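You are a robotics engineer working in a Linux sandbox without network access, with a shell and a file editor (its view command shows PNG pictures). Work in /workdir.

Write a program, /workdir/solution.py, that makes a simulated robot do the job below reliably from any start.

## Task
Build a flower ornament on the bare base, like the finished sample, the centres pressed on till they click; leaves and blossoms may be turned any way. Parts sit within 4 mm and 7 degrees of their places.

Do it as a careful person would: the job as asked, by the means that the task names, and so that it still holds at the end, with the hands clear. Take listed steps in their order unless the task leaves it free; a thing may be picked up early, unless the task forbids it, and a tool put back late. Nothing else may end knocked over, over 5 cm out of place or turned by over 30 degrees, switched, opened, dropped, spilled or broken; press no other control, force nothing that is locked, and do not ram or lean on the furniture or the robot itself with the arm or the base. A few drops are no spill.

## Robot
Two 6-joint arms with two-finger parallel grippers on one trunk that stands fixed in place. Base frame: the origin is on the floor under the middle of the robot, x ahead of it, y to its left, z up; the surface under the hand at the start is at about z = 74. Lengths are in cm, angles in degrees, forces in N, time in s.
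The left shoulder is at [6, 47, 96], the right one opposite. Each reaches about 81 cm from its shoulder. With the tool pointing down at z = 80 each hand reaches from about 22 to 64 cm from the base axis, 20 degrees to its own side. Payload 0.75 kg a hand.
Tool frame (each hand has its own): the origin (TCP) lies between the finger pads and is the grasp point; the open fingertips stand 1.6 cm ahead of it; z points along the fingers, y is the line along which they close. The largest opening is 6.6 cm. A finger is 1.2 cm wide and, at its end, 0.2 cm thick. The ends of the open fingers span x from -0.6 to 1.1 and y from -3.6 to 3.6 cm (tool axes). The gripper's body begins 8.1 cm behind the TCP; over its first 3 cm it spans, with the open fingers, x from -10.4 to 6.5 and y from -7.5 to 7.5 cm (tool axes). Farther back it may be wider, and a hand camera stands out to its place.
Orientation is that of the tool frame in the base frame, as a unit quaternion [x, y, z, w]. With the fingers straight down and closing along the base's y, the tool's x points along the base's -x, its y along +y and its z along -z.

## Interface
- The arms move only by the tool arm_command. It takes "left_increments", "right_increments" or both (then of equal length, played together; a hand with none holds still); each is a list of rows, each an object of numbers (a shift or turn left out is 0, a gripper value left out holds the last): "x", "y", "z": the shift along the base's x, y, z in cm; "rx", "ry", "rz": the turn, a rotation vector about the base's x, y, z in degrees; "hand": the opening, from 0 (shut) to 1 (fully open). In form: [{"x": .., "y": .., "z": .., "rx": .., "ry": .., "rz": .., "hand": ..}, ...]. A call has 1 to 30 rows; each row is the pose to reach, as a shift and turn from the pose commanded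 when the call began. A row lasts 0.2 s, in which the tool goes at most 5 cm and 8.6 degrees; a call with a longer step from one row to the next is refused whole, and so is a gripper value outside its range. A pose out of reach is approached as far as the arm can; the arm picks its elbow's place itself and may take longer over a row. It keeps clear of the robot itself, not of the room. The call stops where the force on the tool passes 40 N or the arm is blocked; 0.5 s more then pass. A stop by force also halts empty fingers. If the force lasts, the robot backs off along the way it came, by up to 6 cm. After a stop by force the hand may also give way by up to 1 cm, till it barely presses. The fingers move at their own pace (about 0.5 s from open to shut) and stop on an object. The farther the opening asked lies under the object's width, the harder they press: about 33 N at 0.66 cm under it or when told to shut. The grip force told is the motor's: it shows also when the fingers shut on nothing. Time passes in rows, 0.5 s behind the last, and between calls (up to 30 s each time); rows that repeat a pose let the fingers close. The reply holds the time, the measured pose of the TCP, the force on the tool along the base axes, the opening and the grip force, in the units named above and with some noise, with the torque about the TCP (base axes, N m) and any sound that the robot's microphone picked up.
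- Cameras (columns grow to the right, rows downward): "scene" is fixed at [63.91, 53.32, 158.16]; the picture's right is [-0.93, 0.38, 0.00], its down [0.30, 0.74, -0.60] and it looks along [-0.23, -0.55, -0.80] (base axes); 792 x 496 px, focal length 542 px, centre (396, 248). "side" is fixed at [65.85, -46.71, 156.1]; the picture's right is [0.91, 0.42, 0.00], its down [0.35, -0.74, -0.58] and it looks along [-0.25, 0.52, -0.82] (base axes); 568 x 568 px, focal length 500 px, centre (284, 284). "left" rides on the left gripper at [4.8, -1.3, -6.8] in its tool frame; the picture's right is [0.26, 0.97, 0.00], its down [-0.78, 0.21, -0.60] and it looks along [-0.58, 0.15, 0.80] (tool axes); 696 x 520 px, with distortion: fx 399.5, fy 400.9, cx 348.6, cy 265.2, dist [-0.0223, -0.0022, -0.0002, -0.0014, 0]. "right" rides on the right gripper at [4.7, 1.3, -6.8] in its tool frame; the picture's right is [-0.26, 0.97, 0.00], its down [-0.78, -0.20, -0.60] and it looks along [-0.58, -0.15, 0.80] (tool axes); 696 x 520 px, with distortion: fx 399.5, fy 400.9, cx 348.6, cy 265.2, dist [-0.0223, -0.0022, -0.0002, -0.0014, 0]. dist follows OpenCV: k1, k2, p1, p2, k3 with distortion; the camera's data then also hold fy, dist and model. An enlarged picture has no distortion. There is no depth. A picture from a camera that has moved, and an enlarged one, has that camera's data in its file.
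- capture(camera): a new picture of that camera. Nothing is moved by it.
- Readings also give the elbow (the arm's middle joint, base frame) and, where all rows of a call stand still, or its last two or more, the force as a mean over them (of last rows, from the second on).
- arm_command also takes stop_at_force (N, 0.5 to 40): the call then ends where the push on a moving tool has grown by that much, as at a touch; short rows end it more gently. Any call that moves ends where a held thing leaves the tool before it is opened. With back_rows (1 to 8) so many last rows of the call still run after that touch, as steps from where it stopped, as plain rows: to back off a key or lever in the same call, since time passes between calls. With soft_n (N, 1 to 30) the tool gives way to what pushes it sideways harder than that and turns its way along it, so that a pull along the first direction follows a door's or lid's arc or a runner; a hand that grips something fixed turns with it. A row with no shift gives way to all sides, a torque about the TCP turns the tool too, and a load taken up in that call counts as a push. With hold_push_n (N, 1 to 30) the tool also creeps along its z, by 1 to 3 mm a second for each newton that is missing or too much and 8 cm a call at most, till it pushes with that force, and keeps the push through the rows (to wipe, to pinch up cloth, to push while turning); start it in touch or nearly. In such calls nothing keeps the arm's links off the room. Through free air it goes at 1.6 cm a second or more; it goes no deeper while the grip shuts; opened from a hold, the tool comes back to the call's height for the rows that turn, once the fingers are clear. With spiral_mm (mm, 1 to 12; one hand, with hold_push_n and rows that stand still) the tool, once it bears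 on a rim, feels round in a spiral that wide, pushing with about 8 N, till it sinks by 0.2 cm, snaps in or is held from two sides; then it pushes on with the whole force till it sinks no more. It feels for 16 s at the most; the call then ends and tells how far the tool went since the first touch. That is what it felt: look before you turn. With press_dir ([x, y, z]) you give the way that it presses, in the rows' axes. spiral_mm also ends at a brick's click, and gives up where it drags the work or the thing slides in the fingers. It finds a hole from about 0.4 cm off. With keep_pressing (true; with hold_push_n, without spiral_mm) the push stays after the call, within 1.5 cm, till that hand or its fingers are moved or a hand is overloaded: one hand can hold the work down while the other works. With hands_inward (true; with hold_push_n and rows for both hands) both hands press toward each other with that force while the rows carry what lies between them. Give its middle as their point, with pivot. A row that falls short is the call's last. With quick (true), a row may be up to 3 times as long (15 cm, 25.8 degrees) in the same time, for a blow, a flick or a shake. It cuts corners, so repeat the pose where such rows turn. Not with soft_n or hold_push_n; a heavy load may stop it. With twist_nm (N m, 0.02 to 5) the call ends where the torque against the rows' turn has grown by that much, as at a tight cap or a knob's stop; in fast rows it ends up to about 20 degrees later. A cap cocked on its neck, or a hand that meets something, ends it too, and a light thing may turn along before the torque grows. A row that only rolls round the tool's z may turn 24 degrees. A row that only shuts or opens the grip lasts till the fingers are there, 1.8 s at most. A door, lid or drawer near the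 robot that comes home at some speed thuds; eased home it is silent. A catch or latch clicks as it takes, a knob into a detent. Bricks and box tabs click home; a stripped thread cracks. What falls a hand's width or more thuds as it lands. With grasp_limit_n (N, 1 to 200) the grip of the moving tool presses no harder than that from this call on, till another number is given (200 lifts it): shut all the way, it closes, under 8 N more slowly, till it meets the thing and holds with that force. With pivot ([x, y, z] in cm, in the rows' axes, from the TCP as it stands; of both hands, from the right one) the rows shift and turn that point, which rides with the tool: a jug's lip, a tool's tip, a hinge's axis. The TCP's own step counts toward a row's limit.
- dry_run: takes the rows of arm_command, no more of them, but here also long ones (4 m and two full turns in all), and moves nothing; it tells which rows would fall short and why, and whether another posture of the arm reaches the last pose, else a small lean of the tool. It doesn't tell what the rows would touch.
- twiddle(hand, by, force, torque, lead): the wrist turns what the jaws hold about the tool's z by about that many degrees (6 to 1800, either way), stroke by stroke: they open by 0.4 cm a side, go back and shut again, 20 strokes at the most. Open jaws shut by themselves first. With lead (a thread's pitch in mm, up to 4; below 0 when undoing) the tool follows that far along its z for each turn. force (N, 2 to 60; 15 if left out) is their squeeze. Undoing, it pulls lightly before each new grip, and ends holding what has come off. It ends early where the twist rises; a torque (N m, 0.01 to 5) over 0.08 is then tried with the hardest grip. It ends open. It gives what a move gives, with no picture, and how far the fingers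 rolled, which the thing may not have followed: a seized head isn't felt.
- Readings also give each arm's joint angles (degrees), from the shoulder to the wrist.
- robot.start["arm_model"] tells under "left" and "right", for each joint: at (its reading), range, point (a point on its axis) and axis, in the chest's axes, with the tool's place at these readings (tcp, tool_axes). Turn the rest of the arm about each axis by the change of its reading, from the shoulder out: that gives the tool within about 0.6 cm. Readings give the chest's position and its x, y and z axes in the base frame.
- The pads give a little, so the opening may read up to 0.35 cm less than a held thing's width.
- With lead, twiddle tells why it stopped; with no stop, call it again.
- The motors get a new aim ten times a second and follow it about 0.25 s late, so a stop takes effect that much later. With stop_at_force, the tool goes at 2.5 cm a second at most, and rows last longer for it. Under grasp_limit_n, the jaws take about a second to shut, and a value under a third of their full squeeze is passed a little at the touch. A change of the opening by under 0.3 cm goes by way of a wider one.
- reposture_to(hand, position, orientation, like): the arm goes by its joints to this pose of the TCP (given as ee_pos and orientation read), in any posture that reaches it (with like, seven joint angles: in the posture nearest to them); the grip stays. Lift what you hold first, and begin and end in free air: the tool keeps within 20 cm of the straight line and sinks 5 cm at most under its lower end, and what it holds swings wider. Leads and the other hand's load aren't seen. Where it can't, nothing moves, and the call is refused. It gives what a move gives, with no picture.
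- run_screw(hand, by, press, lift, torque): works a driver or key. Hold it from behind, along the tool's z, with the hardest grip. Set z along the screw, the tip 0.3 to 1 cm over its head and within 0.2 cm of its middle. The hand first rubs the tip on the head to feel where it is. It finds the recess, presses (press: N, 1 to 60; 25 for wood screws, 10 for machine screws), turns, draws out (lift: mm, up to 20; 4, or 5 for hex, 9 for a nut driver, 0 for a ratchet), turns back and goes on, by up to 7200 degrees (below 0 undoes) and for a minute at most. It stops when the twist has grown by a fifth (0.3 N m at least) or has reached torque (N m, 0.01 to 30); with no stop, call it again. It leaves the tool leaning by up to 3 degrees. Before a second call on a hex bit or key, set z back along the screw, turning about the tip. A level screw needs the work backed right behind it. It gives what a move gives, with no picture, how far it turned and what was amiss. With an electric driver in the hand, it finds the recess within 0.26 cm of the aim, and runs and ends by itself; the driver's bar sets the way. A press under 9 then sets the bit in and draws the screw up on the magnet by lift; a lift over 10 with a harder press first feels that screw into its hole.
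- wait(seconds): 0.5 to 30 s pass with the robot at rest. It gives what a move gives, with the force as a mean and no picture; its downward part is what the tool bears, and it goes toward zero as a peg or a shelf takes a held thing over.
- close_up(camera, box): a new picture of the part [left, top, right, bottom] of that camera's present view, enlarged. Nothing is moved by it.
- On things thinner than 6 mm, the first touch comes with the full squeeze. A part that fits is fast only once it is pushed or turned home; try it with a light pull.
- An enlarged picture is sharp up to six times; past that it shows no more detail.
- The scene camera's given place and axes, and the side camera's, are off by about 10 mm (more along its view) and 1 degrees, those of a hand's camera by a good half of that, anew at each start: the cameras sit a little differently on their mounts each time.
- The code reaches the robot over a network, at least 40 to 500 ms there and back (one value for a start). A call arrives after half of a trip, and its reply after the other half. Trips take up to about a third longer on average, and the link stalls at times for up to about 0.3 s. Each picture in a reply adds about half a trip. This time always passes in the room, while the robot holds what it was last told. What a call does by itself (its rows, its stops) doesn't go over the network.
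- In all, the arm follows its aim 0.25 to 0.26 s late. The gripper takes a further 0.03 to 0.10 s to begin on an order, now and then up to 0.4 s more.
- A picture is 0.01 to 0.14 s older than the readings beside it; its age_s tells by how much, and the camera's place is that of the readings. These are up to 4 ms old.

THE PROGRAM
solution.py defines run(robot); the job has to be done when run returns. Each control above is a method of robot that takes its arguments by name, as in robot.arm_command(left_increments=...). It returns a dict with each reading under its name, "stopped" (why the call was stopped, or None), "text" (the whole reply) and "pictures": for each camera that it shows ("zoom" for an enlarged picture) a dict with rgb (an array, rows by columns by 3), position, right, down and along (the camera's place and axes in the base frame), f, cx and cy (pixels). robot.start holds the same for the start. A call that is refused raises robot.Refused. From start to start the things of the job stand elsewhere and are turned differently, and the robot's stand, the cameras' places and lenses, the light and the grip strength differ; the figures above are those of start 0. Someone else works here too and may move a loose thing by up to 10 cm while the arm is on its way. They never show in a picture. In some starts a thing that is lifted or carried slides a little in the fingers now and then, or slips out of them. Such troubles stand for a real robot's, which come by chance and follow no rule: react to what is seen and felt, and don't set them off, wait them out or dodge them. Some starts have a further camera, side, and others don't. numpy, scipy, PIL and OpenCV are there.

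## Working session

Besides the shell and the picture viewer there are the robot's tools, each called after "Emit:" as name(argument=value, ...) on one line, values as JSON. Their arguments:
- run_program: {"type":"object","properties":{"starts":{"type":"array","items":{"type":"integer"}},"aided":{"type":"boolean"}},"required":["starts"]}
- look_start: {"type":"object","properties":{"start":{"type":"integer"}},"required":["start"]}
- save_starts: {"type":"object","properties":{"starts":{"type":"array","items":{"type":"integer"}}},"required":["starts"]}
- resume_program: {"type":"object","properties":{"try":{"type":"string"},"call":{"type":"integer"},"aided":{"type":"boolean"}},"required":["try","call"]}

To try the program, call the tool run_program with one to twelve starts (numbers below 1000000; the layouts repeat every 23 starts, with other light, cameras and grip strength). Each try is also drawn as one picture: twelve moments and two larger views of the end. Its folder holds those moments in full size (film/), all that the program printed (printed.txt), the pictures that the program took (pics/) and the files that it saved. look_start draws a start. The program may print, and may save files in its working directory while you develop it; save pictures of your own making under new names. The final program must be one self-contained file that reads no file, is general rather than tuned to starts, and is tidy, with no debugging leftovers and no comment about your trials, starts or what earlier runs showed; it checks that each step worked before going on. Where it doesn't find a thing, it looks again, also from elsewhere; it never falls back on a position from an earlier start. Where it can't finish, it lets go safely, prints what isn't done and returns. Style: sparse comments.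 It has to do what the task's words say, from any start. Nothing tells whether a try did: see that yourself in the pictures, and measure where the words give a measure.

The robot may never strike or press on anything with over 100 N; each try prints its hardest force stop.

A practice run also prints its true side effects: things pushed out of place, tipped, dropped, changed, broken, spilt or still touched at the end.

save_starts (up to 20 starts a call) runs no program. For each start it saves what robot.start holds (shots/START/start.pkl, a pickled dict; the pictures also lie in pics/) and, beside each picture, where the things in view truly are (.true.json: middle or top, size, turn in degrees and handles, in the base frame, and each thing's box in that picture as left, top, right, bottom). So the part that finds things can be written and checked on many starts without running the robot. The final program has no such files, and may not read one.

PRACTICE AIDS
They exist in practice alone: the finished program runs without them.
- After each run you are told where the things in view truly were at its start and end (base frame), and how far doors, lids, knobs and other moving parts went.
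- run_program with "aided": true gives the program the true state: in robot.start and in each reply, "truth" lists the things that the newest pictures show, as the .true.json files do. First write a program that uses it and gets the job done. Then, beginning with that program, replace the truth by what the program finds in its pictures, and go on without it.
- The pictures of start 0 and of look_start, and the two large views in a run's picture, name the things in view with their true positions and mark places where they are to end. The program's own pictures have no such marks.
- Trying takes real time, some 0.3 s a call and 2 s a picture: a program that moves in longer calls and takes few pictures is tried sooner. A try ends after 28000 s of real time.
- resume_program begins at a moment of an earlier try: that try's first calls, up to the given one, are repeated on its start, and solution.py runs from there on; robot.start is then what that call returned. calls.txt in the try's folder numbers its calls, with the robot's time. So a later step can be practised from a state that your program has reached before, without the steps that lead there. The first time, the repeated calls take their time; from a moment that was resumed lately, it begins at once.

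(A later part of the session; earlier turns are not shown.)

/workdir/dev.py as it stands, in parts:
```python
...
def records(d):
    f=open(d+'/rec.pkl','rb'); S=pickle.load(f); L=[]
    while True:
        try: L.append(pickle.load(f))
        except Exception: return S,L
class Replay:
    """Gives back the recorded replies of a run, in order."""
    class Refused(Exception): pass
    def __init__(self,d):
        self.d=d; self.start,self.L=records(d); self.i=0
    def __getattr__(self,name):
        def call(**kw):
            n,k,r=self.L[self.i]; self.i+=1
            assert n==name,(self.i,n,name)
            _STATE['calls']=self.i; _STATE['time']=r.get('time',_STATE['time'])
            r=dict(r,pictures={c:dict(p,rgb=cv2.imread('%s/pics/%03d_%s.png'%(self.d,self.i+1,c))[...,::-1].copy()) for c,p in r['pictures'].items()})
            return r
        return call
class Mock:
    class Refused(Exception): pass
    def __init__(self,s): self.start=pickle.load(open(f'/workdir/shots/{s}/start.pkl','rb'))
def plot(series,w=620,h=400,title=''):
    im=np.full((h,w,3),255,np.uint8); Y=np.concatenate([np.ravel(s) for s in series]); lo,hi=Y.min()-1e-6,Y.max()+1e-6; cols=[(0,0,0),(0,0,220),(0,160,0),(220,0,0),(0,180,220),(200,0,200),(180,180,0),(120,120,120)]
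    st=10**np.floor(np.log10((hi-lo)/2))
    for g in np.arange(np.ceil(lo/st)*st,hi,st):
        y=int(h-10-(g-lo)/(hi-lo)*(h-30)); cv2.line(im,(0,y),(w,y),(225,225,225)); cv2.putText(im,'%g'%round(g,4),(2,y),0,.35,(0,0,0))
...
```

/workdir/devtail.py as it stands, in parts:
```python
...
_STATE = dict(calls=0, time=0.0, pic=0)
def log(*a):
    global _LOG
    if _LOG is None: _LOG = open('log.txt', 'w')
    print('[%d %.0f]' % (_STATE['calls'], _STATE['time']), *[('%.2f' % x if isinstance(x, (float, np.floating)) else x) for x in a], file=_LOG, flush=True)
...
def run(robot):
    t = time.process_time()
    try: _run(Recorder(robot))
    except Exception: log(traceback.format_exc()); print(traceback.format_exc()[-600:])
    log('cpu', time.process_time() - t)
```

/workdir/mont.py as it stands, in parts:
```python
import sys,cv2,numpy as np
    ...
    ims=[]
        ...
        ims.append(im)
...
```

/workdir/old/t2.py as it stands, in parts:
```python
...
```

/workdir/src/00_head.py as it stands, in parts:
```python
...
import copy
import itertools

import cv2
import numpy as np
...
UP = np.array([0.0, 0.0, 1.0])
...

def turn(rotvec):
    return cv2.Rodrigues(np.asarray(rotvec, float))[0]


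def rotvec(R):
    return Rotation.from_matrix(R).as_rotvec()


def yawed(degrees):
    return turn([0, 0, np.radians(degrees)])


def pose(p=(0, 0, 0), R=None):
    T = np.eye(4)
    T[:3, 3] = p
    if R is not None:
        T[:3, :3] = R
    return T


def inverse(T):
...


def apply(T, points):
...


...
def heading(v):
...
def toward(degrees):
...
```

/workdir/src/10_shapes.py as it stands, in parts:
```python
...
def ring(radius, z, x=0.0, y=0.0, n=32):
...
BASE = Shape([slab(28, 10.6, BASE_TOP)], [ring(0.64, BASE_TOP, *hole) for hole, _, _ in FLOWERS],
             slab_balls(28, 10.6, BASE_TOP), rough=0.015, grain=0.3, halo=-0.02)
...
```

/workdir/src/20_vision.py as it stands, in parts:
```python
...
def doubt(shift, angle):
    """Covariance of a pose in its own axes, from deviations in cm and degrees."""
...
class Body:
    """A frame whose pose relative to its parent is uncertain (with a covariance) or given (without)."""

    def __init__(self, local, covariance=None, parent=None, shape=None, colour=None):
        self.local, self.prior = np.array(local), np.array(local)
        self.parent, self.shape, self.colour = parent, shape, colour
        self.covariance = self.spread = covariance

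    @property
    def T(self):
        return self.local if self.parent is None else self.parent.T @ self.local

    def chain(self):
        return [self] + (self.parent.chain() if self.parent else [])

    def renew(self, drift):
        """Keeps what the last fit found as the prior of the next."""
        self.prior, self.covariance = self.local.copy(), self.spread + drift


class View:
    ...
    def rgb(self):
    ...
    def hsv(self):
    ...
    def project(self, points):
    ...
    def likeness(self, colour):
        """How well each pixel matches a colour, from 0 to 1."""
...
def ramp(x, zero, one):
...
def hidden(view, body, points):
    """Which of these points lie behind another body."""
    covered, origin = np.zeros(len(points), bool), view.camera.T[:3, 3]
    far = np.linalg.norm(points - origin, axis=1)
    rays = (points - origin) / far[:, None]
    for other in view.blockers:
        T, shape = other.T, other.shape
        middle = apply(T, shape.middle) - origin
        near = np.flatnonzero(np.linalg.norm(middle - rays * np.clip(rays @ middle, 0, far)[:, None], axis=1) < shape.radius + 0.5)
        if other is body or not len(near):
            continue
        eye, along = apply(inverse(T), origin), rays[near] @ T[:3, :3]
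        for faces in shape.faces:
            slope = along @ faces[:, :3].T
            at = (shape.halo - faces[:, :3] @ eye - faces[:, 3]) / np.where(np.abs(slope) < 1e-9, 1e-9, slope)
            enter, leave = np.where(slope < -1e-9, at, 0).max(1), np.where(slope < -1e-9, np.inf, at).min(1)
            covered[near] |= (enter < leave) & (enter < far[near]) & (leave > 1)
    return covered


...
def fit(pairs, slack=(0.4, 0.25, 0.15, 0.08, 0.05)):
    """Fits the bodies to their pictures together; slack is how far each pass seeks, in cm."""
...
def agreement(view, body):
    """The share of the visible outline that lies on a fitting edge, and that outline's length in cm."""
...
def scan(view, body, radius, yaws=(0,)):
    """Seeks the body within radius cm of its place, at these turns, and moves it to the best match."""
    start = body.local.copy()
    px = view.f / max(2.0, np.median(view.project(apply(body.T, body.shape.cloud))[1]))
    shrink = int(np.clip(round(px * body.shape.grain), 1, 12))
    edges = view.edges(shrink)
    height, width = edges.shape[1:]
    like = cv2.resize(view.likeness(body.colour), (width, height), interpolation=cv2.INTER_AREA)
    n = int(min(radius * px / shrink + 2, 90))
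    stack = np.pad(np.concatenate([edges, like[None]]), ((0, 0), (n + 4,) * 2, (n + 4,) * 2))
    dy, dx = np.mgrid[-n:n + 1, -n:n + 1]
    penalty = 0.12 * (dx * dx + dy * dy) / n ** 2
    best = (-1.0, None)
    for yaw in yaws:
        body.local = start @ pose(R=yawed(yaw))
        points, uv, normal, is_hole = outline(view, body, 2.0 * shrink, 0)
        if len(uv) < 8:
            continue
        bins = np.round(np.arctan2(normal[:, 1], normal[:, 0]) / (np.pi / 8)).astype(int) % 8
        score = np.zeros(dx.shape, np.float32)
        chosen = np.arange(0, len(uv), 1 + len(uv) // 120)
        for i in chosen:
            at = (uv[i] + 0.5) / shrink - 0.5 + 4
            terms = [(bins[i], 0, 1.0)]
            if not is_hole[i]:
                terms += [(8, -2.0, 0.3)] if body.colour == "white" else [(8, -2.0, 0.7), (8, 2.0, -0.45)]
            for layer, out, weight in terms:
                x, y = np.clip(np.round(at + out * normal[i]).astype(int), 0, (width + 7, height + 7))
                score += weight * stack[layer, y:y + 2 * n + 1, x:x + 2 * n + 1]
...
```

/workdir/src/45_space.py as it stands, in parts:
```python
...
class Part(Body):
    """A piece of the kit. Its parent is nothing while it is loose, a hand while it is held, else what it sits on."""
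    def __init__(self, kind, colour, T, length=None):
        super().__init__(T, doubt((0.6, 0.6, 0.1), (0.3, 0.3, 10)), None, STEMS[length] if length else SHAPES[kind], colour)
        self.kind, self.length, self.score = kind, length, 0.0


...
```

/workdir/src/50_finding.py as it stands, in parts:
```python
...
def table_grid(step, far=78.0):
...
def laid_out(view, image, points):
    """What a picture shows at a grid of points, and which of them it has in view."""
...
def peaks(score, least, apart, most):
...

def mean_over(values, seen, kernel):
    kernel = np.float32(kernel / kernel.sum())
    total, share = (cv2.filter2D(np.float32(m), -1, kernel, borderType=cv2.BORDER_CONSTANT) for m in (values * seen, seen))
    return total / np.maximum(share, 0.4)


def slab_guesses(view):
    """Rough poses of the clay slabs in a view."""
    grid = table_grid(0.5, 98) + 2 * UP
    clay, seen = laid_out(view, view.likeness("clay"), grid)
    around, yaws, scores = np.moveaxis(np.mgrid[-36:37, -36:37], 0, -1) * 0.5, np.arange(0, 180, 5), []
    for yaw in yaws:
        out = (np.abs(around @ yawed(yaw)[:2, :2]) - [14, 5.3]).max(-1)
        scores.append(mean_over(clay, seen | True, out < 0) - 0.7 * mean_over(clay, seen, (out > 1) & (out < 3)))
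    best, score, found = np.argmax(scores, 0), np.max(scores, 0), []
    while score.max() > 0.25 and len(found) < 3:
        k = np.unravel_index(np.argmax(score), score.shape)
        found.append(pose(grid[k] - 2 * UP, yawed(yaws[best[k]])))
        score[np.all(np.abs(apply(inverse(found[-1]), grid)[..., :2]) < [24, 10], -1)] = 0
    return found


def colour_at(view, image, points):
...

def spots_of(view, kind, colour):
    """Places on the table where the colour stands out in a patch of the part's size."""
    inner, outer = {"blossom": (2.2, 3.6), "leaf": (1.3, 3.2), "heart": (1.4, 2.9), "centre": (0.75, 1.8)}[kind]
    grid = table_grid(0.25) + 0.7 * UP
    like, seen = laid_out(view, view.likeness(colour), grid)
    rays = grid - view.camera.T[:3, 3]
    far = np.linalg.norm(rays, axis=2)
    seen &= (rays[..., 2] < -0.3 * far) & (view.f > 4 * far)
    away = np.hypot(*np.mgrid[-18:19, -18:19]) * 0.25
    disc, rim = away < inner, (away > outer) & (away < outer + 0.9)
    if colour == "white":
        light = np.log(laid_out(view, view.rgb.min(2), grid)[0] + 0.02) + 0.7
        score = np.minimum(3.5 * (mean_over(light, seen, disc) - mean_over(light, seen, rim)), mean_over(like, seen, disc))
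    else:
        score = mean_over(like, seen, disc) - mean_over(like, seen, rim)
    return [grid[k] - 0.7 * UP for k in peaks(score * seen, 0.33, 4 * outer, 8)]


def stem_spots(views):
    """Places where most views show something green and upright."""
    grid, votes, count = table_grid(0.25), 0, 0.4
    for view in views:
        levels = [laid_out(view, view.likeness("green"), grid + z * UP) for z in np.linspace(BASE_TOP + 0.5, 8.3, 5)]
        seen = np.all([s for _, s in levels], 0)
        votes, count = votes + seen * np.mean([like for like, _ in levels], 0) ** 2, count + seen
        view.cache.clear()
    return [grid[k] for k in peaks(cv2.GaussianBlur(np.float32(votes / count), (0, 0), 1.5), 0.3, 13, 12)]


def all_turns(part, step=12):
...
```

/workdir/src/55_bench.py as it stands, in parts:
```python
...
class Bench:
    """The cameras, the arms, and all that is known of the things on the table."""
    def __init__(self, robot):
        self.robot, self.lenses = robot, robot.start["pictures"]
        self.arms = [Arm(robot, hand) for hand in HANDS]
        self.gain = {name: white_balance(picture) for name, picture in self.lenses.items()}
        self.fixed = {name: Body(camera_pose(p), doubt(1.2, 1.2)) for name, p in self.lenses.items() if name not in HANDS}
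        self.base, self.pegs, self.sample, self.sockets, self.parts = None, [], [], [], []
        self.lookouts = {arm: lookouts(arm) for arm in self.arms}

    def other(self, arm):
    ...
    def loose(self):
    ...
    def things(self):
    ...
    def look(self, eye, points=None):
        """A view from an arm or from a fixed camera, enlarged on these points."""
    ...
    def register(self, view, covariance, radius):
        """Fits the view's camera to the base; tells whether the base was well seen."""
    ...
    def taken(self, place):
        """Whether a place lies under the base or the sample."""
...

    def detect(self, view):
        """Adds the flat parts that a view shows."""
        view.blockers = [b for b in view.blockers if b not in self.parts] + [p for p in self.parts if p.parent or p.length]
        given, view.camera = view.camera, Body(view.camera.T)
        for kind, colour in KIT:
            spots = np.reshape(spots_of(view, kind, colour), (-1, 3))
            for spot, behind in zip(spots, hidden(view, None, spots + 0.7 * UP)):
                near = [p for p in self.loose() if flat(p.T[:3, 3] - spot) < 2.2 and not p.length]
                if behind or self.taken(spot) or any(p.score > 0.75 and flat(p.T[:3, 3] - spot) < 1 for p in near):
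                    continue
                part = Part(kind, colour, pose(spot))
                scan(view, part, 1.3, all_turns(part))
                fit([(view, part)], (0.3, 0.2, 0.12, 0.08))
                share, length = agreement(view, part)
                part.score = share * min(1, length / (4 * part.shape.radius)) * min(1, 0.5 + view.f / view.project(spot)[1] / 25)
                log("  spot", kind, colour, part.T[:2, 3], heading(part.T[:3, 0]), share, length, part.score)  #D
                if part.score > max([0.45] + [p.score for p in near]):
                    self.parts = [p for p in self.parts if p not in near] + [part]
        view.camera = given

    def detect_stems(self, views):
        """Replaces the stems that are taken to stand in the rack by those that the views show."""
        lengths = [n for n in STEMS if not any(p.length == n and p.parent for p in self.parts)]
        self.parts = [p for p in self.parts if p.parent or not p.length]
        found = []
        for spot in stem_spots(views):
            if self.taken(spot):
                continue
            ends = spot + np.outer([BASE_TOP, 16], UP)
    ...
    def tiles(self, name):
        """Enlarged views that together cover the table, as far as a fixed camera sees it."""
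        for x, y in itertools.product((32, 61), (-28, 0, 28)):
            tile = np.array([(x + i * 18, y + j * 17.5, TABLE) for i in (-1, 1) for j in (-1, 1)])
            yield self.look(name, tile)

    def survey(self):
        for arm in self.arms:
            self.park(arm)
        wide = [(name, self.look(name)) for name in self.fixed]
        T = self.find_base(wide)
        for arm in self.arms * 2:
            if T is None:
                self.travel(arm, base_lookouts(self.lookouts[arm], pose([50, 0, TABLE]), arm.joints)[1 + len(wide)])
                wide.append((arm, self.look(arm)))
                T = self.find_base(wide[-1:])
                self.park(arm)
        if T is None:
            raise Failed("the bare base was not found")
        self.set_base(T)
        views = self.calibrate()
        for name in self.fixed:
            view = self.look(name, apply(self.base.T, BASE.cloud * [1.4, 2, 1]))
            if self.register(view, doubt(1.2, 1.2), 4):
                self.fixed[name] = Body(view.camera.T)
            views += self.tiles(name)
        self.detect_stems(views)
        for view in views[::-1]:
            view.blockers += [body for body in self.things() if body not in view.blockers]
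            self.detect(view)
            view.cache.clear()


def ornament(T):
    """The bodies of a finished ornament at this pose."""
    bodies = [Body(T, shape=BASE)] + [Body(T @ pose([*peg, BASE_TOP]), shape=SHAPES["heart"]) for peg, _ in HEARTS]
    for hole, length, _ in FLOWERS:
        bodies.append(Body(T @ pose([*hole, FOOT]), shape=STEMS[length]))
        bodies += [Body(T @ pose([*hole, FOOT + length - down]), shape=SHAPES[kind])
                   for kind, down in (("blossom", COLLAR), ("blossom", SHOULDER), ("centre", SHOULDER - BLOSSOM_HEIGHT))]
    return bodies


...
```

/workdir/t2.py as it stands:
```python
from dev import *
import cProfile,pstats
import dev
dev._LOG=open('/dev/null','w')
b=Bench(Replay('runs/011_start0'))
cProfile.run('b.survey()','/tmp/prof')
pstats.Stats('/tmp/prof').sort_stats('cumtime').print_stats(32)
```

```bash
cd /workdir; ls runs/011_start0/pics | grep png | tr '\n' ' '; python3 - <<'E'
from dev import *
S,L=records('runs/011_start0')
print([(i+1,n[0]) for i,(n,k,r) in enumerate(L)])
print(L[0][2].keys()); print(L[2][2].keys(), L[2][2]['text']); print(L[0][2]['text'])
E
cat runs/011_start0/pics/004_zoom.json | head -c 500
```

```text
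000_left.png 000_right.png 000_scene.png 000_side.png 004_zoom.png 005_zoom.png 006_zoom.png 007_zoom.png 008_zoom.png 009_zoom.png 011_zoom.png 012_zoom.png 014_zoom.png 017_zoom.png 019_zoom.png 022_zoom.png 024_zoom.png 027_zoom.png 029_zoom.png 032_zoom.png 036_zoom.png 039_zoom.png 041_zoom.png 044_zoom.png 046_zoom.png 050_zoom.png 052_zoom.png 055_zoom.png 058_zoom.png 059_zoom.png 060_zoom.png 061_zoom.png 062_zoom.png 063_zoom.png 064_zoom.png 065_zoom.png 066_zoom.png 067_zoom.png 068_zoom.png 069_zoom.png 070_zoom.png 071_zoom.png [(1, 'a'), (2, 'a'), (3, 'c'), (4, 'c'), (5, 'c'), (6, 'c'), (7, 'c'), (8, 'c'), (9, 'c'), (10, 'c'), (11, 'a'), (12, 'c'), (13, 'a'), (14, 'c'), (15, 'a'), (16, 'c'), (17, 'a'), (18, 'c'), (19, 'a'), (20, 'c'), (21, 'a'), (22, 'c'), (23, 'a'), (24, 'c'), (25, 'a'), (26, 'c'), (27, 'a'), (28, 'a'), (29, 'c'), (30, 'a'), (31, 'c'), (32, 'a'), (33, 'c'), (34, 'a'), (35, 'c'), (36, 'a'), (37, 'c'), (38, 'a'), (39, 'c'), (40, 'a'), (41, 'c'), (42, 'a'), (43, 'c'), (44, 'a'), (45, 'c'), (46, 'c'), (47, 'c'), (48, 'c'), (49, 'c'), (50, 'c'), (51, 'c'), (52, 'c'), (53, 'c'), (54, 'c'), (55, 'c'), (56, 'c'), (57, 'c'), (58, 'c')]
dict_keys(['stopped', 'text', 'time', 'left_ee_pos', 'left_orientation', 'left_contact_force', 'left_torque', 'left_opening', 'left_grip_force', 'left_joint angles', 'left_elbow', 'right_ee_pos', 'right_orientation', 'right_contact_force', 'right_torque', 'right_opening', 'right_grip_force', 'right_joint angles', 'right_elbow', "left joints allow a turn about the tool's z of", 'chest position', 'chest axes', 'truth', 'pictures'])
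dict_keys(['stopped', 'text', '1.00 times; it has an f, cx and cy of its own', 'truth', 'pictures']) 1.00 times; it has an f, cx and cy of its own
time: 3.2
left_ee_pos: [22.89, 38.07, 107.06]
left_orientation: [0.24, 0.97, -0.009, 0.043]
left_contact_force: [0.3, -1.2, 1.5]
left_torque: [-0.05, -0.02, 0.03]
left_opening: 6.62
left_grip_force: 0.1
left_joint angles: [28.1, -35.3, 0.0, 119.5, -0.3, 90.8, 0.3]
left_elbow: [-4.92, 52.78, 123.65]
right_ee_pos: [26.26, -12.08, 108.61]
right_orientation: [-0.002, 1.0, -0.007, -0.006]
right_contact_force: [0.6, 0.6, 0.6]
right_torque: [-0.05, -0.01, -0.02]
right_opening: 6.61
right_grip_force: 0.0
right_joint angles: [59.8, 9.9, 0.0, 72.3, 0.2, 98.8, 59.5]
right_elbow: [11.58, -37.53, 124.45]
left joints allow a turn about the tool's z of: [170.0, -170.0]
chest position: [-0.01, -0.0, 96.0]
chest axes: [[1.0, 0.0, 0.0], [0.0, 1.0, 0.0], [0.0, 0.0, 1.0]]
{"position": [63.91, 53.32, 158.16], "right": [-0.9253, 0.3792, 0.0], "down": [0.3045, 0.743, -0.596], "along": [-0.226, -0.5515, -0.803], "f": 541.7, "cx": 396.0, "cy": 248.0, "age_s": 0.058}
```

```bash
cd /workdir; python3 - <<'E'
s=open('dev.py').read()
s=s.replace("self.start,self.L=records(d); self.i=0","self.start,self.L=records(d); self.i=0; self.files=iter(sorted(glob.glob(d+'/pics/*_zoom.png'),key=lambda f:int(os.path.basename(f).split('_')[0])))")
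s=s.replace("cv2.imread('%s/pics/%03d_%s.png'%(self.d,self.i+1,c))","cv2.imread(next(self.files))")
open('dev.py','w').write(s)
E
python3 t2.py | cut -c1-130 | tail -40
```

```text
         29989714 function calls (29954330 primitive calls) in 128.524 seconds

   Ordered by: cumulative time
   List reduced from 438 to 32 due to restriction <32>

   ncalls  tottime  percall  cumtime  percall filename:lineno(function)
        1    0.000    0.000  128.524  128.524 {built-in method builtins.exec}
        1    0.001    0.001  128.524  128.524 <string>:1(<module>)
        1    0.003    0.003  128.523  128.523 <string>:1298(survey)
       28    0.065    0.002   93.600    3.343 <string>:1241(detect)
      453   12.416    0.027   50.548    0.112 <string>:525(scan)
      224    0.598    0.003   33.144    0.148 <string>:1035(spots_of)
      620    0.217    0.000   30.494    0.049 <string>:997(mean_over)
     1860    0.061    0.000   30.258    0.016 <string>:999(<genexpr>)
     1240   30.197    0.024   30.197    0.024 {filter2D}
     7532    1.362    0.000   27.963    0.004 <string>:403(outline)
        1    0.003    0.003   25.148   25.148 <string>:1203(calibrate)
      473    0.181    0.000   14.403    0.030 <string>:484(fit)
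     7756    5.200    0.001   13.058    0.002 <string>:383(hidden)
       16    0.040    0.002   11.846    0.740 <string>:802(solve)
     2320    0.359    0.000   11.787    0.005 <string>:807(errors)
    34505    2.494    0.000   11.121    0.000 <string>:585(frames)
    27687    0.043    0.000    8.963    0.000 <string>:599(forward)
   194471    0.373    0.000    8.734    0.000 <string>:31(turn)
   194471    8.003    0.000    8.003    0.000 {Rodrigues}
    33874    2.246    0.000    7.954    0.000 <string>:349(__init__)
   870655    7.892    0.000    7.892    0.000 {method 'reduce' of 'numpy.ufunc' objects}
     7532    0.062    0.000    6.951    0.001 <string>:378(patches)
    34050    0.100    0.000    6.885    0.000 <string>:380(<genexpr>)
       20    0.003    0.000    6.300    0.315 <string>:927(route)
    31313    0.195    0.000    6.251    0.000 <string>:238(difference)
   955289    0.599    0.000    6.068    0.000 {method 'clip' of 'numpy.ndarray' objects}
      311    0.122    0.000    5.992    0.019 <string>:916(free)
       16    0.001    0.000    5.986    0.374 <string>:1131(travel)
      453    1.380    0.003    5.815    0.013 <string>:323(edges)
```

```bash
cd /workdir; python3 - <<'E'
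s=open('src/00_head.py').read()
s=s.replace("import itertools\n","import itertools\nimport math\n")
s=s.replace('''def turn(rotvec):
    return cv2.Rodrigues(np.asarray(rotvec, float))[0]


def rotvec(R):
    return Rotation.from_matrix(R).as_rotvec()
''','''def turn(rotvec):
    angle = math.hypot(*rotvec) + 1e-30
    x, y, z = (float(v) / angle for v in rotvec)
    c, s = math.cos(angle), math.sin(angle)
    k = 1 - c
    return np.array([[c + x * x * k, x * y * k - z * s, x * z * k + y * s],
                     [x * y * k + z * s, c + y * y * k, y * z * k - x * s],
                     [x * z * k - y * s, y * z * k + x * s, c + z * z * k]])


def rotvec(R):
    cosine, axis = (R[0, 0] + R[1, 1] + R[2, 2] - 1) / 2, np.array([R[2, 1] - R[1, 2], R[0, 2] - R[2, 0], R[1, 0] - R[0, 1]]) / 2
    if cosine < -0.9:
        return Rotation.from_matrix(R).as_rotvec()
    sine = math.hypot(*axis) + 1e-30
    return axis * (math.atan2(sine, cosine) / sine)
''')
s=s.replace('''def pose(p=(0, 0, 0), R=None):
    T = np.eye(4)
    T[:3, 3] = p
    if R is not None:
        T[:3, :3] = R
    return T
''','''def pose(p=(0, 0, 0), R=np.eye(3)):
    T = np.zeros((4, 4))
    T[:3, :3], T[:3, 3], T[3, 3] = R, p, 1
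    return T
''')
open('src/00_head.py','w').write(s)

s=open('src/20_vision.py').read()
old=s[s.index("        score = np.zeros(dx.shape, np.float32)\n"):s.index("        k = np.unravel_index(np.argmax(score), score.shape)\n        if score[k] > best[0]:")]
s=s.replace(old,'''        chosen = np.arange(0, len(uv), 1 + len(uv) // 100)
        rim, score = chosen[~is_hole[chosen]], 0.0
        terms = [(rim, 8, -2.0, 0.3)] if body.colour == "white" else [(rim, 8, -2.0, 0.7), (rim, 8, 2.0, -0.45)]
        for i, layer, out, weight in [(chosen, bins[chosen], 0.0, 1.0)] + terms:
            x, y = np.clip(np.round((uv[i] + 0.5) / shrink + 3.5 + out * normal[i]).astype(int), 0, (width + 7, height + 7)).T
            score = score + weight * windows[layer, y, x].sum(0)
        score = score / len(chosen) - penalty
''')
s=s.replace('''    dy, dx = np.mgrid[-n:n + 1, -n:n + 1]
''','''    windows = np.lib.stride_tricks.sliding_window_view(stack, (2 * n + 1, 2 * n + 1), (1, 2))
    dy, dx = np.mgrid[-n:n + 1, -n:n + 1]
''')
old=s[s.index("    for other in view.blockers:\n"):s.index("        eye, along = apply(inverse(T), origin)")]
s=s.replace(old,'''    others = [(other.T, other.shape) for other in view.blockers if other is not body]
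    middles = np.reshape([T[:3, :3] @ shape.middle + T[:3, 3] for T, shape in others], (-1, 3)) - origin
    depth = middles @ rays.T
    apart = (middles ** 2).sum(1)[:, None] - depth ** 2 + (depth - np.clip(depth, 0, far)) ** 2
    close = apart < (np.array([shape.radius for _, shape in others])[:, None] + 0.5) ** 2
    for k in np.flatnonzero(close.any(1)):
        (T, shape), near = others[k], np.flatnonzero(close[k])
''')
open('src/20_vision.py','w').write(s)

s=open('src/50_finding.py').read()
s=s.replace('''def mean_over(values, seen, kernel):
    kernel = np.float32(kernel / kernel.sum())
    total, share = (cv2.filter2D(np.float32(m), -1, kernel, borderType=cv2.BORDER_CONSTANT) for m in (values * seen, seen))
    return total / np.maximum(share, 0.4)
''','''def frame_mean(values, seen, inner, outer):
    """The mean of what is seen between two squares round each cell, with these half widths in cells."""
    def total(layer, half):
        return cv2.boxFilter(np.float32(layer), -1, (2 * half + 1,) * 2, normalize=False, borderType=cv2.BORDER_CONSTANT) if half else 0
    area = (2 * outer + 1) ** 2 - (inner > 0) * (2 * inner + 1) ** 2
    return (total(values * seen, outer) - total(values * seen, inner)) / np.maximum(total(seen, outer) - total(seen, inner), 0.5 * area)
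''')
s=s.replace('''    clay, seen = laid_out(view, view.likeness("clay"), grid)
''','''    clay = laid_out(view, view.likeness("clay"), grid)[0]
''')
s=s.replace('''        scores.append(mean_over(clay, seen | True, out < 0) - 0.7 * mean_over(clay, seen, (out > 1) & (out < 3)))
''','''        top, rim = out < 0, (out > 1) & (out < 3)
        scores.append(cv2.filter2D(clay, -1, np.float32(top / top.sum() - 0.7 * rim / rim.sum()), borderType=cv2.BORDER_CONSTANT))
''')
old=s[s.index("def spots_of("):s.index("def stem_spots")]
s=s.replace(old,'''def spots_of(view, kind, colour):
    """Places on the table where the colour stands out in a patch of the part's size."""
    inner, outer = {"blossom": (7, 13), "leaf": (4, 11), "heart": (5, 11), "centre": (2, 7)}[kind]
    grid = table_grid(0.25) + 0.7 * UP
    like, seen = laid_out(view, view.likeness(colour), grid)
    rays = grid - view.camera.T[:3, 3]
    far = np.linalg.norm(rays, axis=2)
    seen &= (rays[..., 2] < -0.3 * far) & (view.f > 4 * far)

    def contrast(layer):
        return frame_mean(layer, seen, 0, inner) - frame_mean(layer, seen, outer, outer + 3)

    if colour == "white":
        light = np.log(laid_out(view, view.rgb.min(2), grid)[0] + 0.02) + 0.7
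        lit_around = np.max([np.roll(frame_mean(light, seen, 0, 3), np.int32(17 * toward(a)[:2]), (0, 1)) for a in range(0, 360, 45)], 0)
        score = (frame_mean(like, seen, 0, inner) > 0.4) * (1.5 * contrast(light) + frame_mean(light, seen, 0, inner) - lit_around)
    else:
        score = contrast(like)
    return [grid[k] - 0.7 * UP for k in peaks(score * seen, 0.33, outer, 3 if kind == "blossom" else 8)]


''')
open('src/50_finding.py','w').write(s)

s=open('src/55_bench.py').read()
old=s[s.index("    def detect(self, view):"):s.index("    def detect_stems")]
s=s.replace(old,'''    def lacking(self):
        """The flat parts of the kit that are not all known for sure."""
        return [(kind, colour) for kind, colour in KIT if (4 if kind in ("leaf", "centre") else 1)
                > sum(p.kind == kind and p.colour == colour and (p.score > SURE or p.parent is not None) for p in self.parts)]

    def detect(self, view):
        """Adds the lacking flat parts that a view shows."""
        view = copy.copy(view)
        view.camera = Body(view.camera.T)
        view.blockers = [b for b in view.blockers if b.shape.balls.size == 0] + [b for b in self.things() if b.parent or not b.flat]
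        for kind, colour in self.lacking():
            spots = np.reshape(spots_of(view, kind, colour), (-1, 3))
            for spot, behind in zip(spots, hidden(view, None, spots + 0.7 * UP)):
                near, px = [p for p in self.loose() if flat(p.T[:3, 3] - spot) < 3 and p.flat], view.f / view.project(spot)[1]
                tried = sum(c == colour and flat(at - spot) < 1.5 and px < 1.4 * then for c, at, then in self.tried)
                if behind or tried >= 3 or self.taken(spot) or any(p.score > SURE for p in near):
                    continue
                self.tried.append((colour, spot, px))
                part = Part(kind, colour, pose(spot))
                if scan(view, part, 1.3, all_turns(part)) > 0.3:
                    fit([(view, part)], (0.3, 0.2, 0.12, 0.08))
                    part.score = likelihood(view, part) * min(1, 0.5 + px / 22)
                log("  spot", kind, colour, part.T[:2, 3], heading(part.T[:3, 0]), px, part.score)  #D
                if part.score > max([0.5] + [p.score for p in near]):
                    self.parts = [p for p in self.parts if p not in near] + [part]
        view.cache.clear()

''')
old=s[s.index("        for name in self.fixed:\n            view = self.look(name, apply"):s.index("def ornament")]
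s=s.replace(old,'''        for name in self.fixed:
            view = self.look(name, apply(self.base.T, BASE.cloud * [1.4, 2, 1]))
            if self.register(view, doubt(1.2, 1.2), 5):
                self.fixed[name].local = view.camera.T
        self.detect_stems(views + [view for eye, view in wide if eye in self.fixed])
        for view in views:
            self.detect(view)
        for view in itertools.chain(*map(self.tiles, self.fixed)):
            self.detect(view)


''')
s=s.replace('''            yield self.look(name, tile)
''','''            if self.lacking():
                yield self.look(name, tile)
''')
s=s.replace("self.base, self.pegs, self.sample, self.sockets, self.parts = None, [], [], [], []","self.base, self.pegs, self.sample, self.sockets, self.parts, self.tried = None, [], [], [], [], []")
s=s.replace('''KIT = (''','''SURE = 0.8
KIT = (''')
open('src/55_bench.py','w').write(s)

s=open('src/20_vision.py').read()
s=s.replace('''or given (without)."""

    def __init__''','''or given (without)."""
    flat = False

    def __init__''')
open('src/20_vision.py','w').write(s)
s=open('src/45_space.py').read()
s=s.replace("self.kind, self.length, self.score = kind, length, 0.0","self.kind, self.length, self.flat, self.score = kind, length, length is None, 0.0")
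open('src/45_space.py','w').write(s)
s=open('src/50_finding.py').read()
s+='''

def likelihood(view, part):
    """How sure it is that a view shows this part just here, from 0 to 1."""
    share, length = agreement(view, part)
    if part.kind == "centre":
        top = apply(part.T, np.vstack([ring(0.2, 1.3, n=4), ring(0.7, 1.1, n=8)]))
        share *= ramp(colour_at(view, np.maximum(view.likeness("yellow"), view.hsv[..., 2] > 0.9), top), 0.5, 0.9)
    return share * min(1, length / (4 * part.shape.radius))
'''
open('src/50_finding.py','w').write(s)
E
cat > t2.py <<'E'
from dev import *
import cProfile,pstats
b=Bench(Replay('runs/011_start0'))
b.tiles=lambda name:(b.look(name) for i in range(0))
b.robot.L=b.robot.L[:46]+b.robot.L[51:]; F=list(b.robot.files); b.robot.files=iter(F[:25]+F[31:]);b.robot.L=records('runs/011_start0')[1]; L=b.robot.L; b.robot.L=L[:45]+L[51:]
cProfile.run('b.survey()','/tmp/prof')
for p in b.parts: log('part',p.kind,p.colour,p.length,p.T[:2,3],heading(p.T[:3,0]),p.score)
pstats.Stats('/tmp/prof').sort_stats('cumtime').print_stats(22)
E
python3 t2.py | cut -c1-130 | grep -v -E "left|  stem|slab|register|fingers" | tail -130
```

```text
Traceback (most recent call last):
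  File "/workdir/t2.py", line 6, in <module>
    cProfile.run('b.survey()','/tmp/prof')
    ~~~~~~~~~~~~^^^^^^^^^^^^^^^^^^^^^^^^^^
  File "<string>", line 1, in <module>
  File "<string>", line 1344, in survey
  File "<string>", line 1233, in calibrate
  File "<string>", line 1163, in travel
  File "<string>", line 749, in follow
  File "<string>", line 724, in send
  File "/workdir/dev.py", line 29, in call
    assert n==name,(self.i,n,name)
           ^^^^^^^
AssertionError: (10, 'close_up', 'arm_command')
```

```bash
cd /workdir; python3 - <<'E'
s=open('dev.py').read()
old=s[s.index("class Replay"):s.index("class Mock")]
s=s.replace(old,'''class Replay:
    """Gives back the recorded replies of a run, in order; skips pictures that are not asked for."""
    class Refused(Exception): pass
    def __init__(self,d):
        self.d=d; self.start,self.L=records(d); self.i=0
        F=sorted(glob.glob(d+'/pics/*_zoom.png'),key=lambda f:int(os.path.basename(f).split('_')[0]))
        self.files=dict(zip([i for i,l in enumerate(self.L) if l[0]=='close_up'],F))
    def reply(self,i):
        r=self.L[i][2]; _STATE['calls']=i+1; _STATE['time']=r.get('time',_STATE['time'])
        if r.get('truth'): _STATE['truth']=r['truth']
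        return dict(r,pictures={c:dict(p,rgb=cv2.imread(self.files[i])[...,::-1].copy()) for c,p in r['pictures'].items()})
    def __getattr__(self,name):
        def call(**kw):
            while self.L[self.i][0]!=name or self.L[self.i][1].get('camera')!=kw.get('camera'):
                assert self.L[self.i][0]=='close_up',(self.i,self.L[self.i][0],name)
                self.i+=1
            self.i+=1
            return self.reply(self.i-1)
        return call
''')
open('dev.py','w').write(s)
E
cat > t2.py <<'E'
from dev import *
import cProfile,pstats
b=Bench(Replay('runs/011_start0'))
b.tiles=lambda name:(b.look(name) for i in range(0))
cProfile.run('b.survey()','/tmp/prof')
for p in b.parts: log('part',p.kind,p.colour,p.length,p.T[:2,3],heading(p.T[:3,0]),p.score)
pstats.Stats('/tmp/prof').sort_stats('cumtime').print_stats(22)
E
python3 t2.py | cut -c1-130 | grep -v -E "left|  stem|register|fingers" | tail -130
```

```text
[43 82] fix [ 0.91 -0.25  0.23 -0.78 -2.07 -1.63  0.02  0.02  0.06 -0.04] [-0.   -0.2  -0.99] [-0.83  0.1  -0.05]
[52 88]   spot blossom white [ 55.01 -44.88] 18.38 6.68 0.37
[52 88]   spot blossom white [ 62.27 -41.3 ] 13.60 6.35 0.14
[52 88]   spot blossom pink [46.1  30.12] -5.22 13.23 0.92
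[52 88]   spot blossom pink [ 65.69 -21.1 ] -41.20 6.98 0.25
[52 88]   spot blossom blue [38.6   0.48] 14.25 11.04 0.82
[52 88]   spot heart red [ 64.5  -21.52] -101.10 6.96 0.81
[52 88]   spot heart red [ 50.84 -41.2 ] 18.59 7.00 0.44
[52 88]   spot heart red [ 49.02 -36.25] -147.17 7.37 0.33
[52 88]   spot heart red [ 52.26 -37.41] 70.56 7.13 0.28
[52 88]   spot heart red [ 49.74 -39.55] 107.34 7.26 0.34
[52 88]   spot heart red [ 52.45 -39.1 ] 43.63 6.93 0.32
[52 88]   spot heart orange [29.53  5.63] -146.76 13.32 0.99
[52 88]   spot heart orange [ 71.53 -34.79] 137.62 6.07 0.50
[52 88]   spot heart orange [ 71.99 -37.36] -57.74 5.97 0.47
[52 88]   spot heart orange [ 51.44 -45.61] -117.13 6.87 0.21
[52 88]   spot heart orange [ 74.93 -42.77] 168.91 5.68 0.33
[52 88]   spot heart orange [ 71.17 -34.45] 129.37 6.17 0.44
[52 88]   spot leaf green [ 54.16 -21.43] 11.14 7.71 0.83
[52 88]   spot leaf green [40.04  7.34] 1.47 11.50 1.00
[52 88]   spot centre yellow [36.22 11.44] 5.42 12.77 1.00
[52 88]   spot centre yellow [ 50.89 -45.37] -2.48 6.89 0.53
[52 88]   spot centre yellow [60.32 -7.56] 7.06 7.93 0.86
[52 88]   spot centre yellow [ 58.34 -32.58] -5.00 6.94 0.00
[52 88]   spot centre yellow [ 58.31 -42.35] 2.55 6.56 0.00
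[52 88]   spot centre yellow [ 58.31 -37.44] 4.51 6.75 0.00
[52 88]   spot centre yellow [28.14 16.46] 0.45 15.41 0.25
[52 88]   spot blossom white [ 69.99 -42.2 ] 4.58 5.58 0.22
[52 88]   spot blossom white [ 62.7  -42.18] -16.55 5.86 0.15
[52 88]   spot blossom white [ 76.44 -38.  ] -1.97 5.53 0.13
[52 88]   spot leaf green [62.71 10.5 ] 5.89 8.80 0.90
[52 88]   spot leaf green [64.71 17.81] -80.63 9.29 0.92
[52 88]   spot centre yellow [60.14 18.94] 5.80 9.83 0.95
[52 88]   spot centre yellow [ 58.59 -38.  ] 0.32 6.20 0.00
[52 88]   spot centre yellow [ 58.45 -32.16] 0.40 6.40 0.42
[52 88]   spot blossom white [ 70.94 -42.26] -2.47 4.72 0.27
[52 88]   spot blossom white [ 63.42 -41.76] -27.41 4.99 0.18
[52 88]   spot centre yellow [ 59.29 -32.51] 0.00 5.63 0.00
[52 88]   spot centre yellow [ 59.39 -37.45] 1.34 5.36 0.00
[52 88]   spot centre yellow [ 59.15 -41.93] -0.05 5.15 0.00
[52 88]   spot blossom white [ 40.49 -17.54] 25.96 7.09 0.55
[52 88]   spot blossom white [61.18 15.7 ] -23.93 9.23 0.17
[52 88]   spot blossom purple [ 29.02 -20.32] -21.24 7.73 0.83
[52 88]   spot blossom purple [ 29.03 -19.92] -21.59 8.11 0.87
[52 88]   spot centre yellow [ 58.91 -31.88] 0.59 5.07 0.00
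[52 88]   spot blossom white [ 40.13 -15.79] 26.11 7.98 0.54
[52 88]   spot blossom white [42.95  4.64] -35.55 10.59 0.00
[52 88]   spot blossom white [ 62.08 -35.92] -41.63 5.01 0.28
[52 88]   spot centre yellow [ 58.8  -41.71] -0.09 5.00 0.00
[52 88]   spot blossom white [ 77.5  -37.25] -22.79 5.46 0.22
[52 88]   spot blossom white [ 55.95 -44.18] -12.01 7.32 0.28
[52 88]   spot blossom white [ 45.4  -41.18] -7.51 9.18 0.24
[52 88]   spot centre yellow [ 59.13 -42.11] -0.07 7.03 0.00
[52 88]   spot centre yellow [ 49.   -44.79] -0.97 8.35 0.38
[52 88]   spot centre yellow [ 52.04 -45.03] 0.76 7.90 0.24
[52 88]   spot centre yellow [ 49.54 -44.37] 0.16 8.16 0.30
[52 88]   spot blossom white [ 44.52 -41.32] -10.51 7.21 0.28
[52 88]   spot blossom white [ 39.97 -15.96] 25.08 9.11 0.60
[52 88]   spot blossom white [60.11 15.86] -12.55 7.74 0.18
[52 88]   spot centre yellow [ 48.71 -44.8 ] 1.41 6.69 0.53
[52 88]   spot centre yellow [ 52.05 -45.77] 0.21 6.35 0.55
[52 88]   spot centre yellow [ 47.2  -45.83] 0.45 6.82 0.47
[52 88]   spot blossom white [ 61.7  -35.12] 24.14 7.40 0.20
[52 88]   spot blossom white [61.67  6.74] -24.35 9.15 0.00
[52 88]   spot blossom white [60.76 15.19] -5.89 9.74 0.29
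[52 88]   spot blossom white [32.48 27.33] -15.44 10.52 0.26
[52 88]   spot centre yellow [28.15 15.27] -3.76 14.25 0.86
[52 88]   spot blossom white [40.33 28.07] -15.67 8.09 0.37
[52 88]   spot blossom white [43.07 40.06] -14.55 6.79 0.35
[52 88]   spot blossom white [24.74 41.58] -35.79 11.95 0.00
[52 88]   spot blossom white [42.81  3.87] 24.03 13.21 0.00
[52 88]   spot blossom white [34.13 13.93] -25.00 14.28 0.00
[52 88]   spot blossom white [27.38 42.5 ] -28.98 10.10 0.21
[52 88]   spot blossom white [37.4  28.67] 23.68 9.65 0.22
[52 88]   spot blossom white [60.81 15.84] -5.16 7.33 0.23
[52 88]   spot blossom white [ 67.01 -35.28] -29.47 8.64 0.32
[52 88]   spot blossom white [ 77.89 -36.02] 15.02 7.10 0.26
[52 88]   spot blossom white [ 39.9  -16.06] 25.37 14.89 0.88
[52 88] part stem green 11.60 [35.38 21.27] 1.20 0.95
[52 88] part stem green 15.60 [46.   19.54] 4.08 0.81
[52 88] part stem green 9.60 [40.74 20.39] 0.63 0.81
[52 88] part stem green 13.60 [51.39 18.67] -11.04 0.80
[52 88] part blossom pink None [46.1  30.12] -5.22 0.92
[52 88] part blossom blue None [38.6   0.48] 14.25 0.82
[52 88] part heart red None [ 64.5  -21.52] -101.10 0.81
[52 88] part heart orange None [29.53  5.63] -146.76 0.99
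[52 88] part heart orange None [ 71.53 -34.79] 137.62 0.50
[52 88] part leaf green None [ 54.16 -21.43] 11.14 0.83
[52 88] part leaf green None [40.04  7.34] 1.47 1.00
[52 88] part centre yellow None [36.22 11.44] 5.42 1.00
[52 88] part centre yellow None [60.32 -7.56] 7.06 0.86
[52 88] part leaf green None [62.71 10.5 ] 5.89 0.90
[52 88] part leaf green None [64.71 17.81] -80.63 0.92
[52 88] part centre yellow None [60.14 18.94] 5.80 0.95
[52 88] part blossom purple None [ 29.02 -20.32] -21.24 0.83
[52 88] part blossom purple None [ 29.03 -19.92] -21.59 0.87
[52 88] part centre yellow None [ 52.05 -45.77] 0.21 0.55
[52 88] part centre yellow None [28.15 15.27] -3.76 0.86
[52 88] part blossom white None [ 39.9  -16.06] 25.37 0.88
Mon Dec 21 20:25:20 2026    /tmp/prof

         6624177 function calls (6618326 primitive calls) in 22.127 seconds

   Ordered by: cumulative time
   List reduced from 450 to 22 due to restriction <22>

   ncalls  tottime  percall  cumtime  percall filename:lineno(function)
        1    0.000    0.000   22.127   22.127 {built-in method builtins.exec}
        1    0.002    0.002   22.126   22.126 <string>:1(<module>)
        1    0.001    0.001   22.125   22.125 <string>:1330(survey)
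        1    0.002    0.002   10.362   10.362 <string>:1227(calibrate)
       16    0.011    0.001    7.180    0.449 <string>:1270(detect)
      136    0.401    0.003    5.802    0.043 <string>:536(scan)
     1875    0.305    0.000    4.504    0.002 <string>:414(outline)
      150    0.067    0.000    4.447    0.030 <string>:495(fit)
       16    0.023    0.001    3.193    0.200 <string>:810(solve)
     2320    0.208    0.000    3.155    0.001 <string>:815(errors)
    34427    1.095    0.000    2.751    0.000 <string>:593(frames)
        1    0.001    0.001    2.750    2.750 <string>:1292(detect_stems)
   175490    2.634    0.000    2.634    0.000 {method 'reduce' of 'numpy.ufunc' objects}
      136    0.588    0.004    2.437    0.018 <string>:333(edges)
       20    0.002    0.000    2.404    0.120 <string>:935(route)
      311    0.080    0.000    2.273    0.007 <string>:924(free)
    27635    0.029    0.000    2.250    0.000 <string>:607(forward)
       16    0.001    0.000    2.211    0.138 <string>:1155(travel)
     7948    0.497    0.000    1.744    0.000 <string>:359(__init__)
     6494    0.275    0.000    1.588    0.000 <string>:907(clearance)
```

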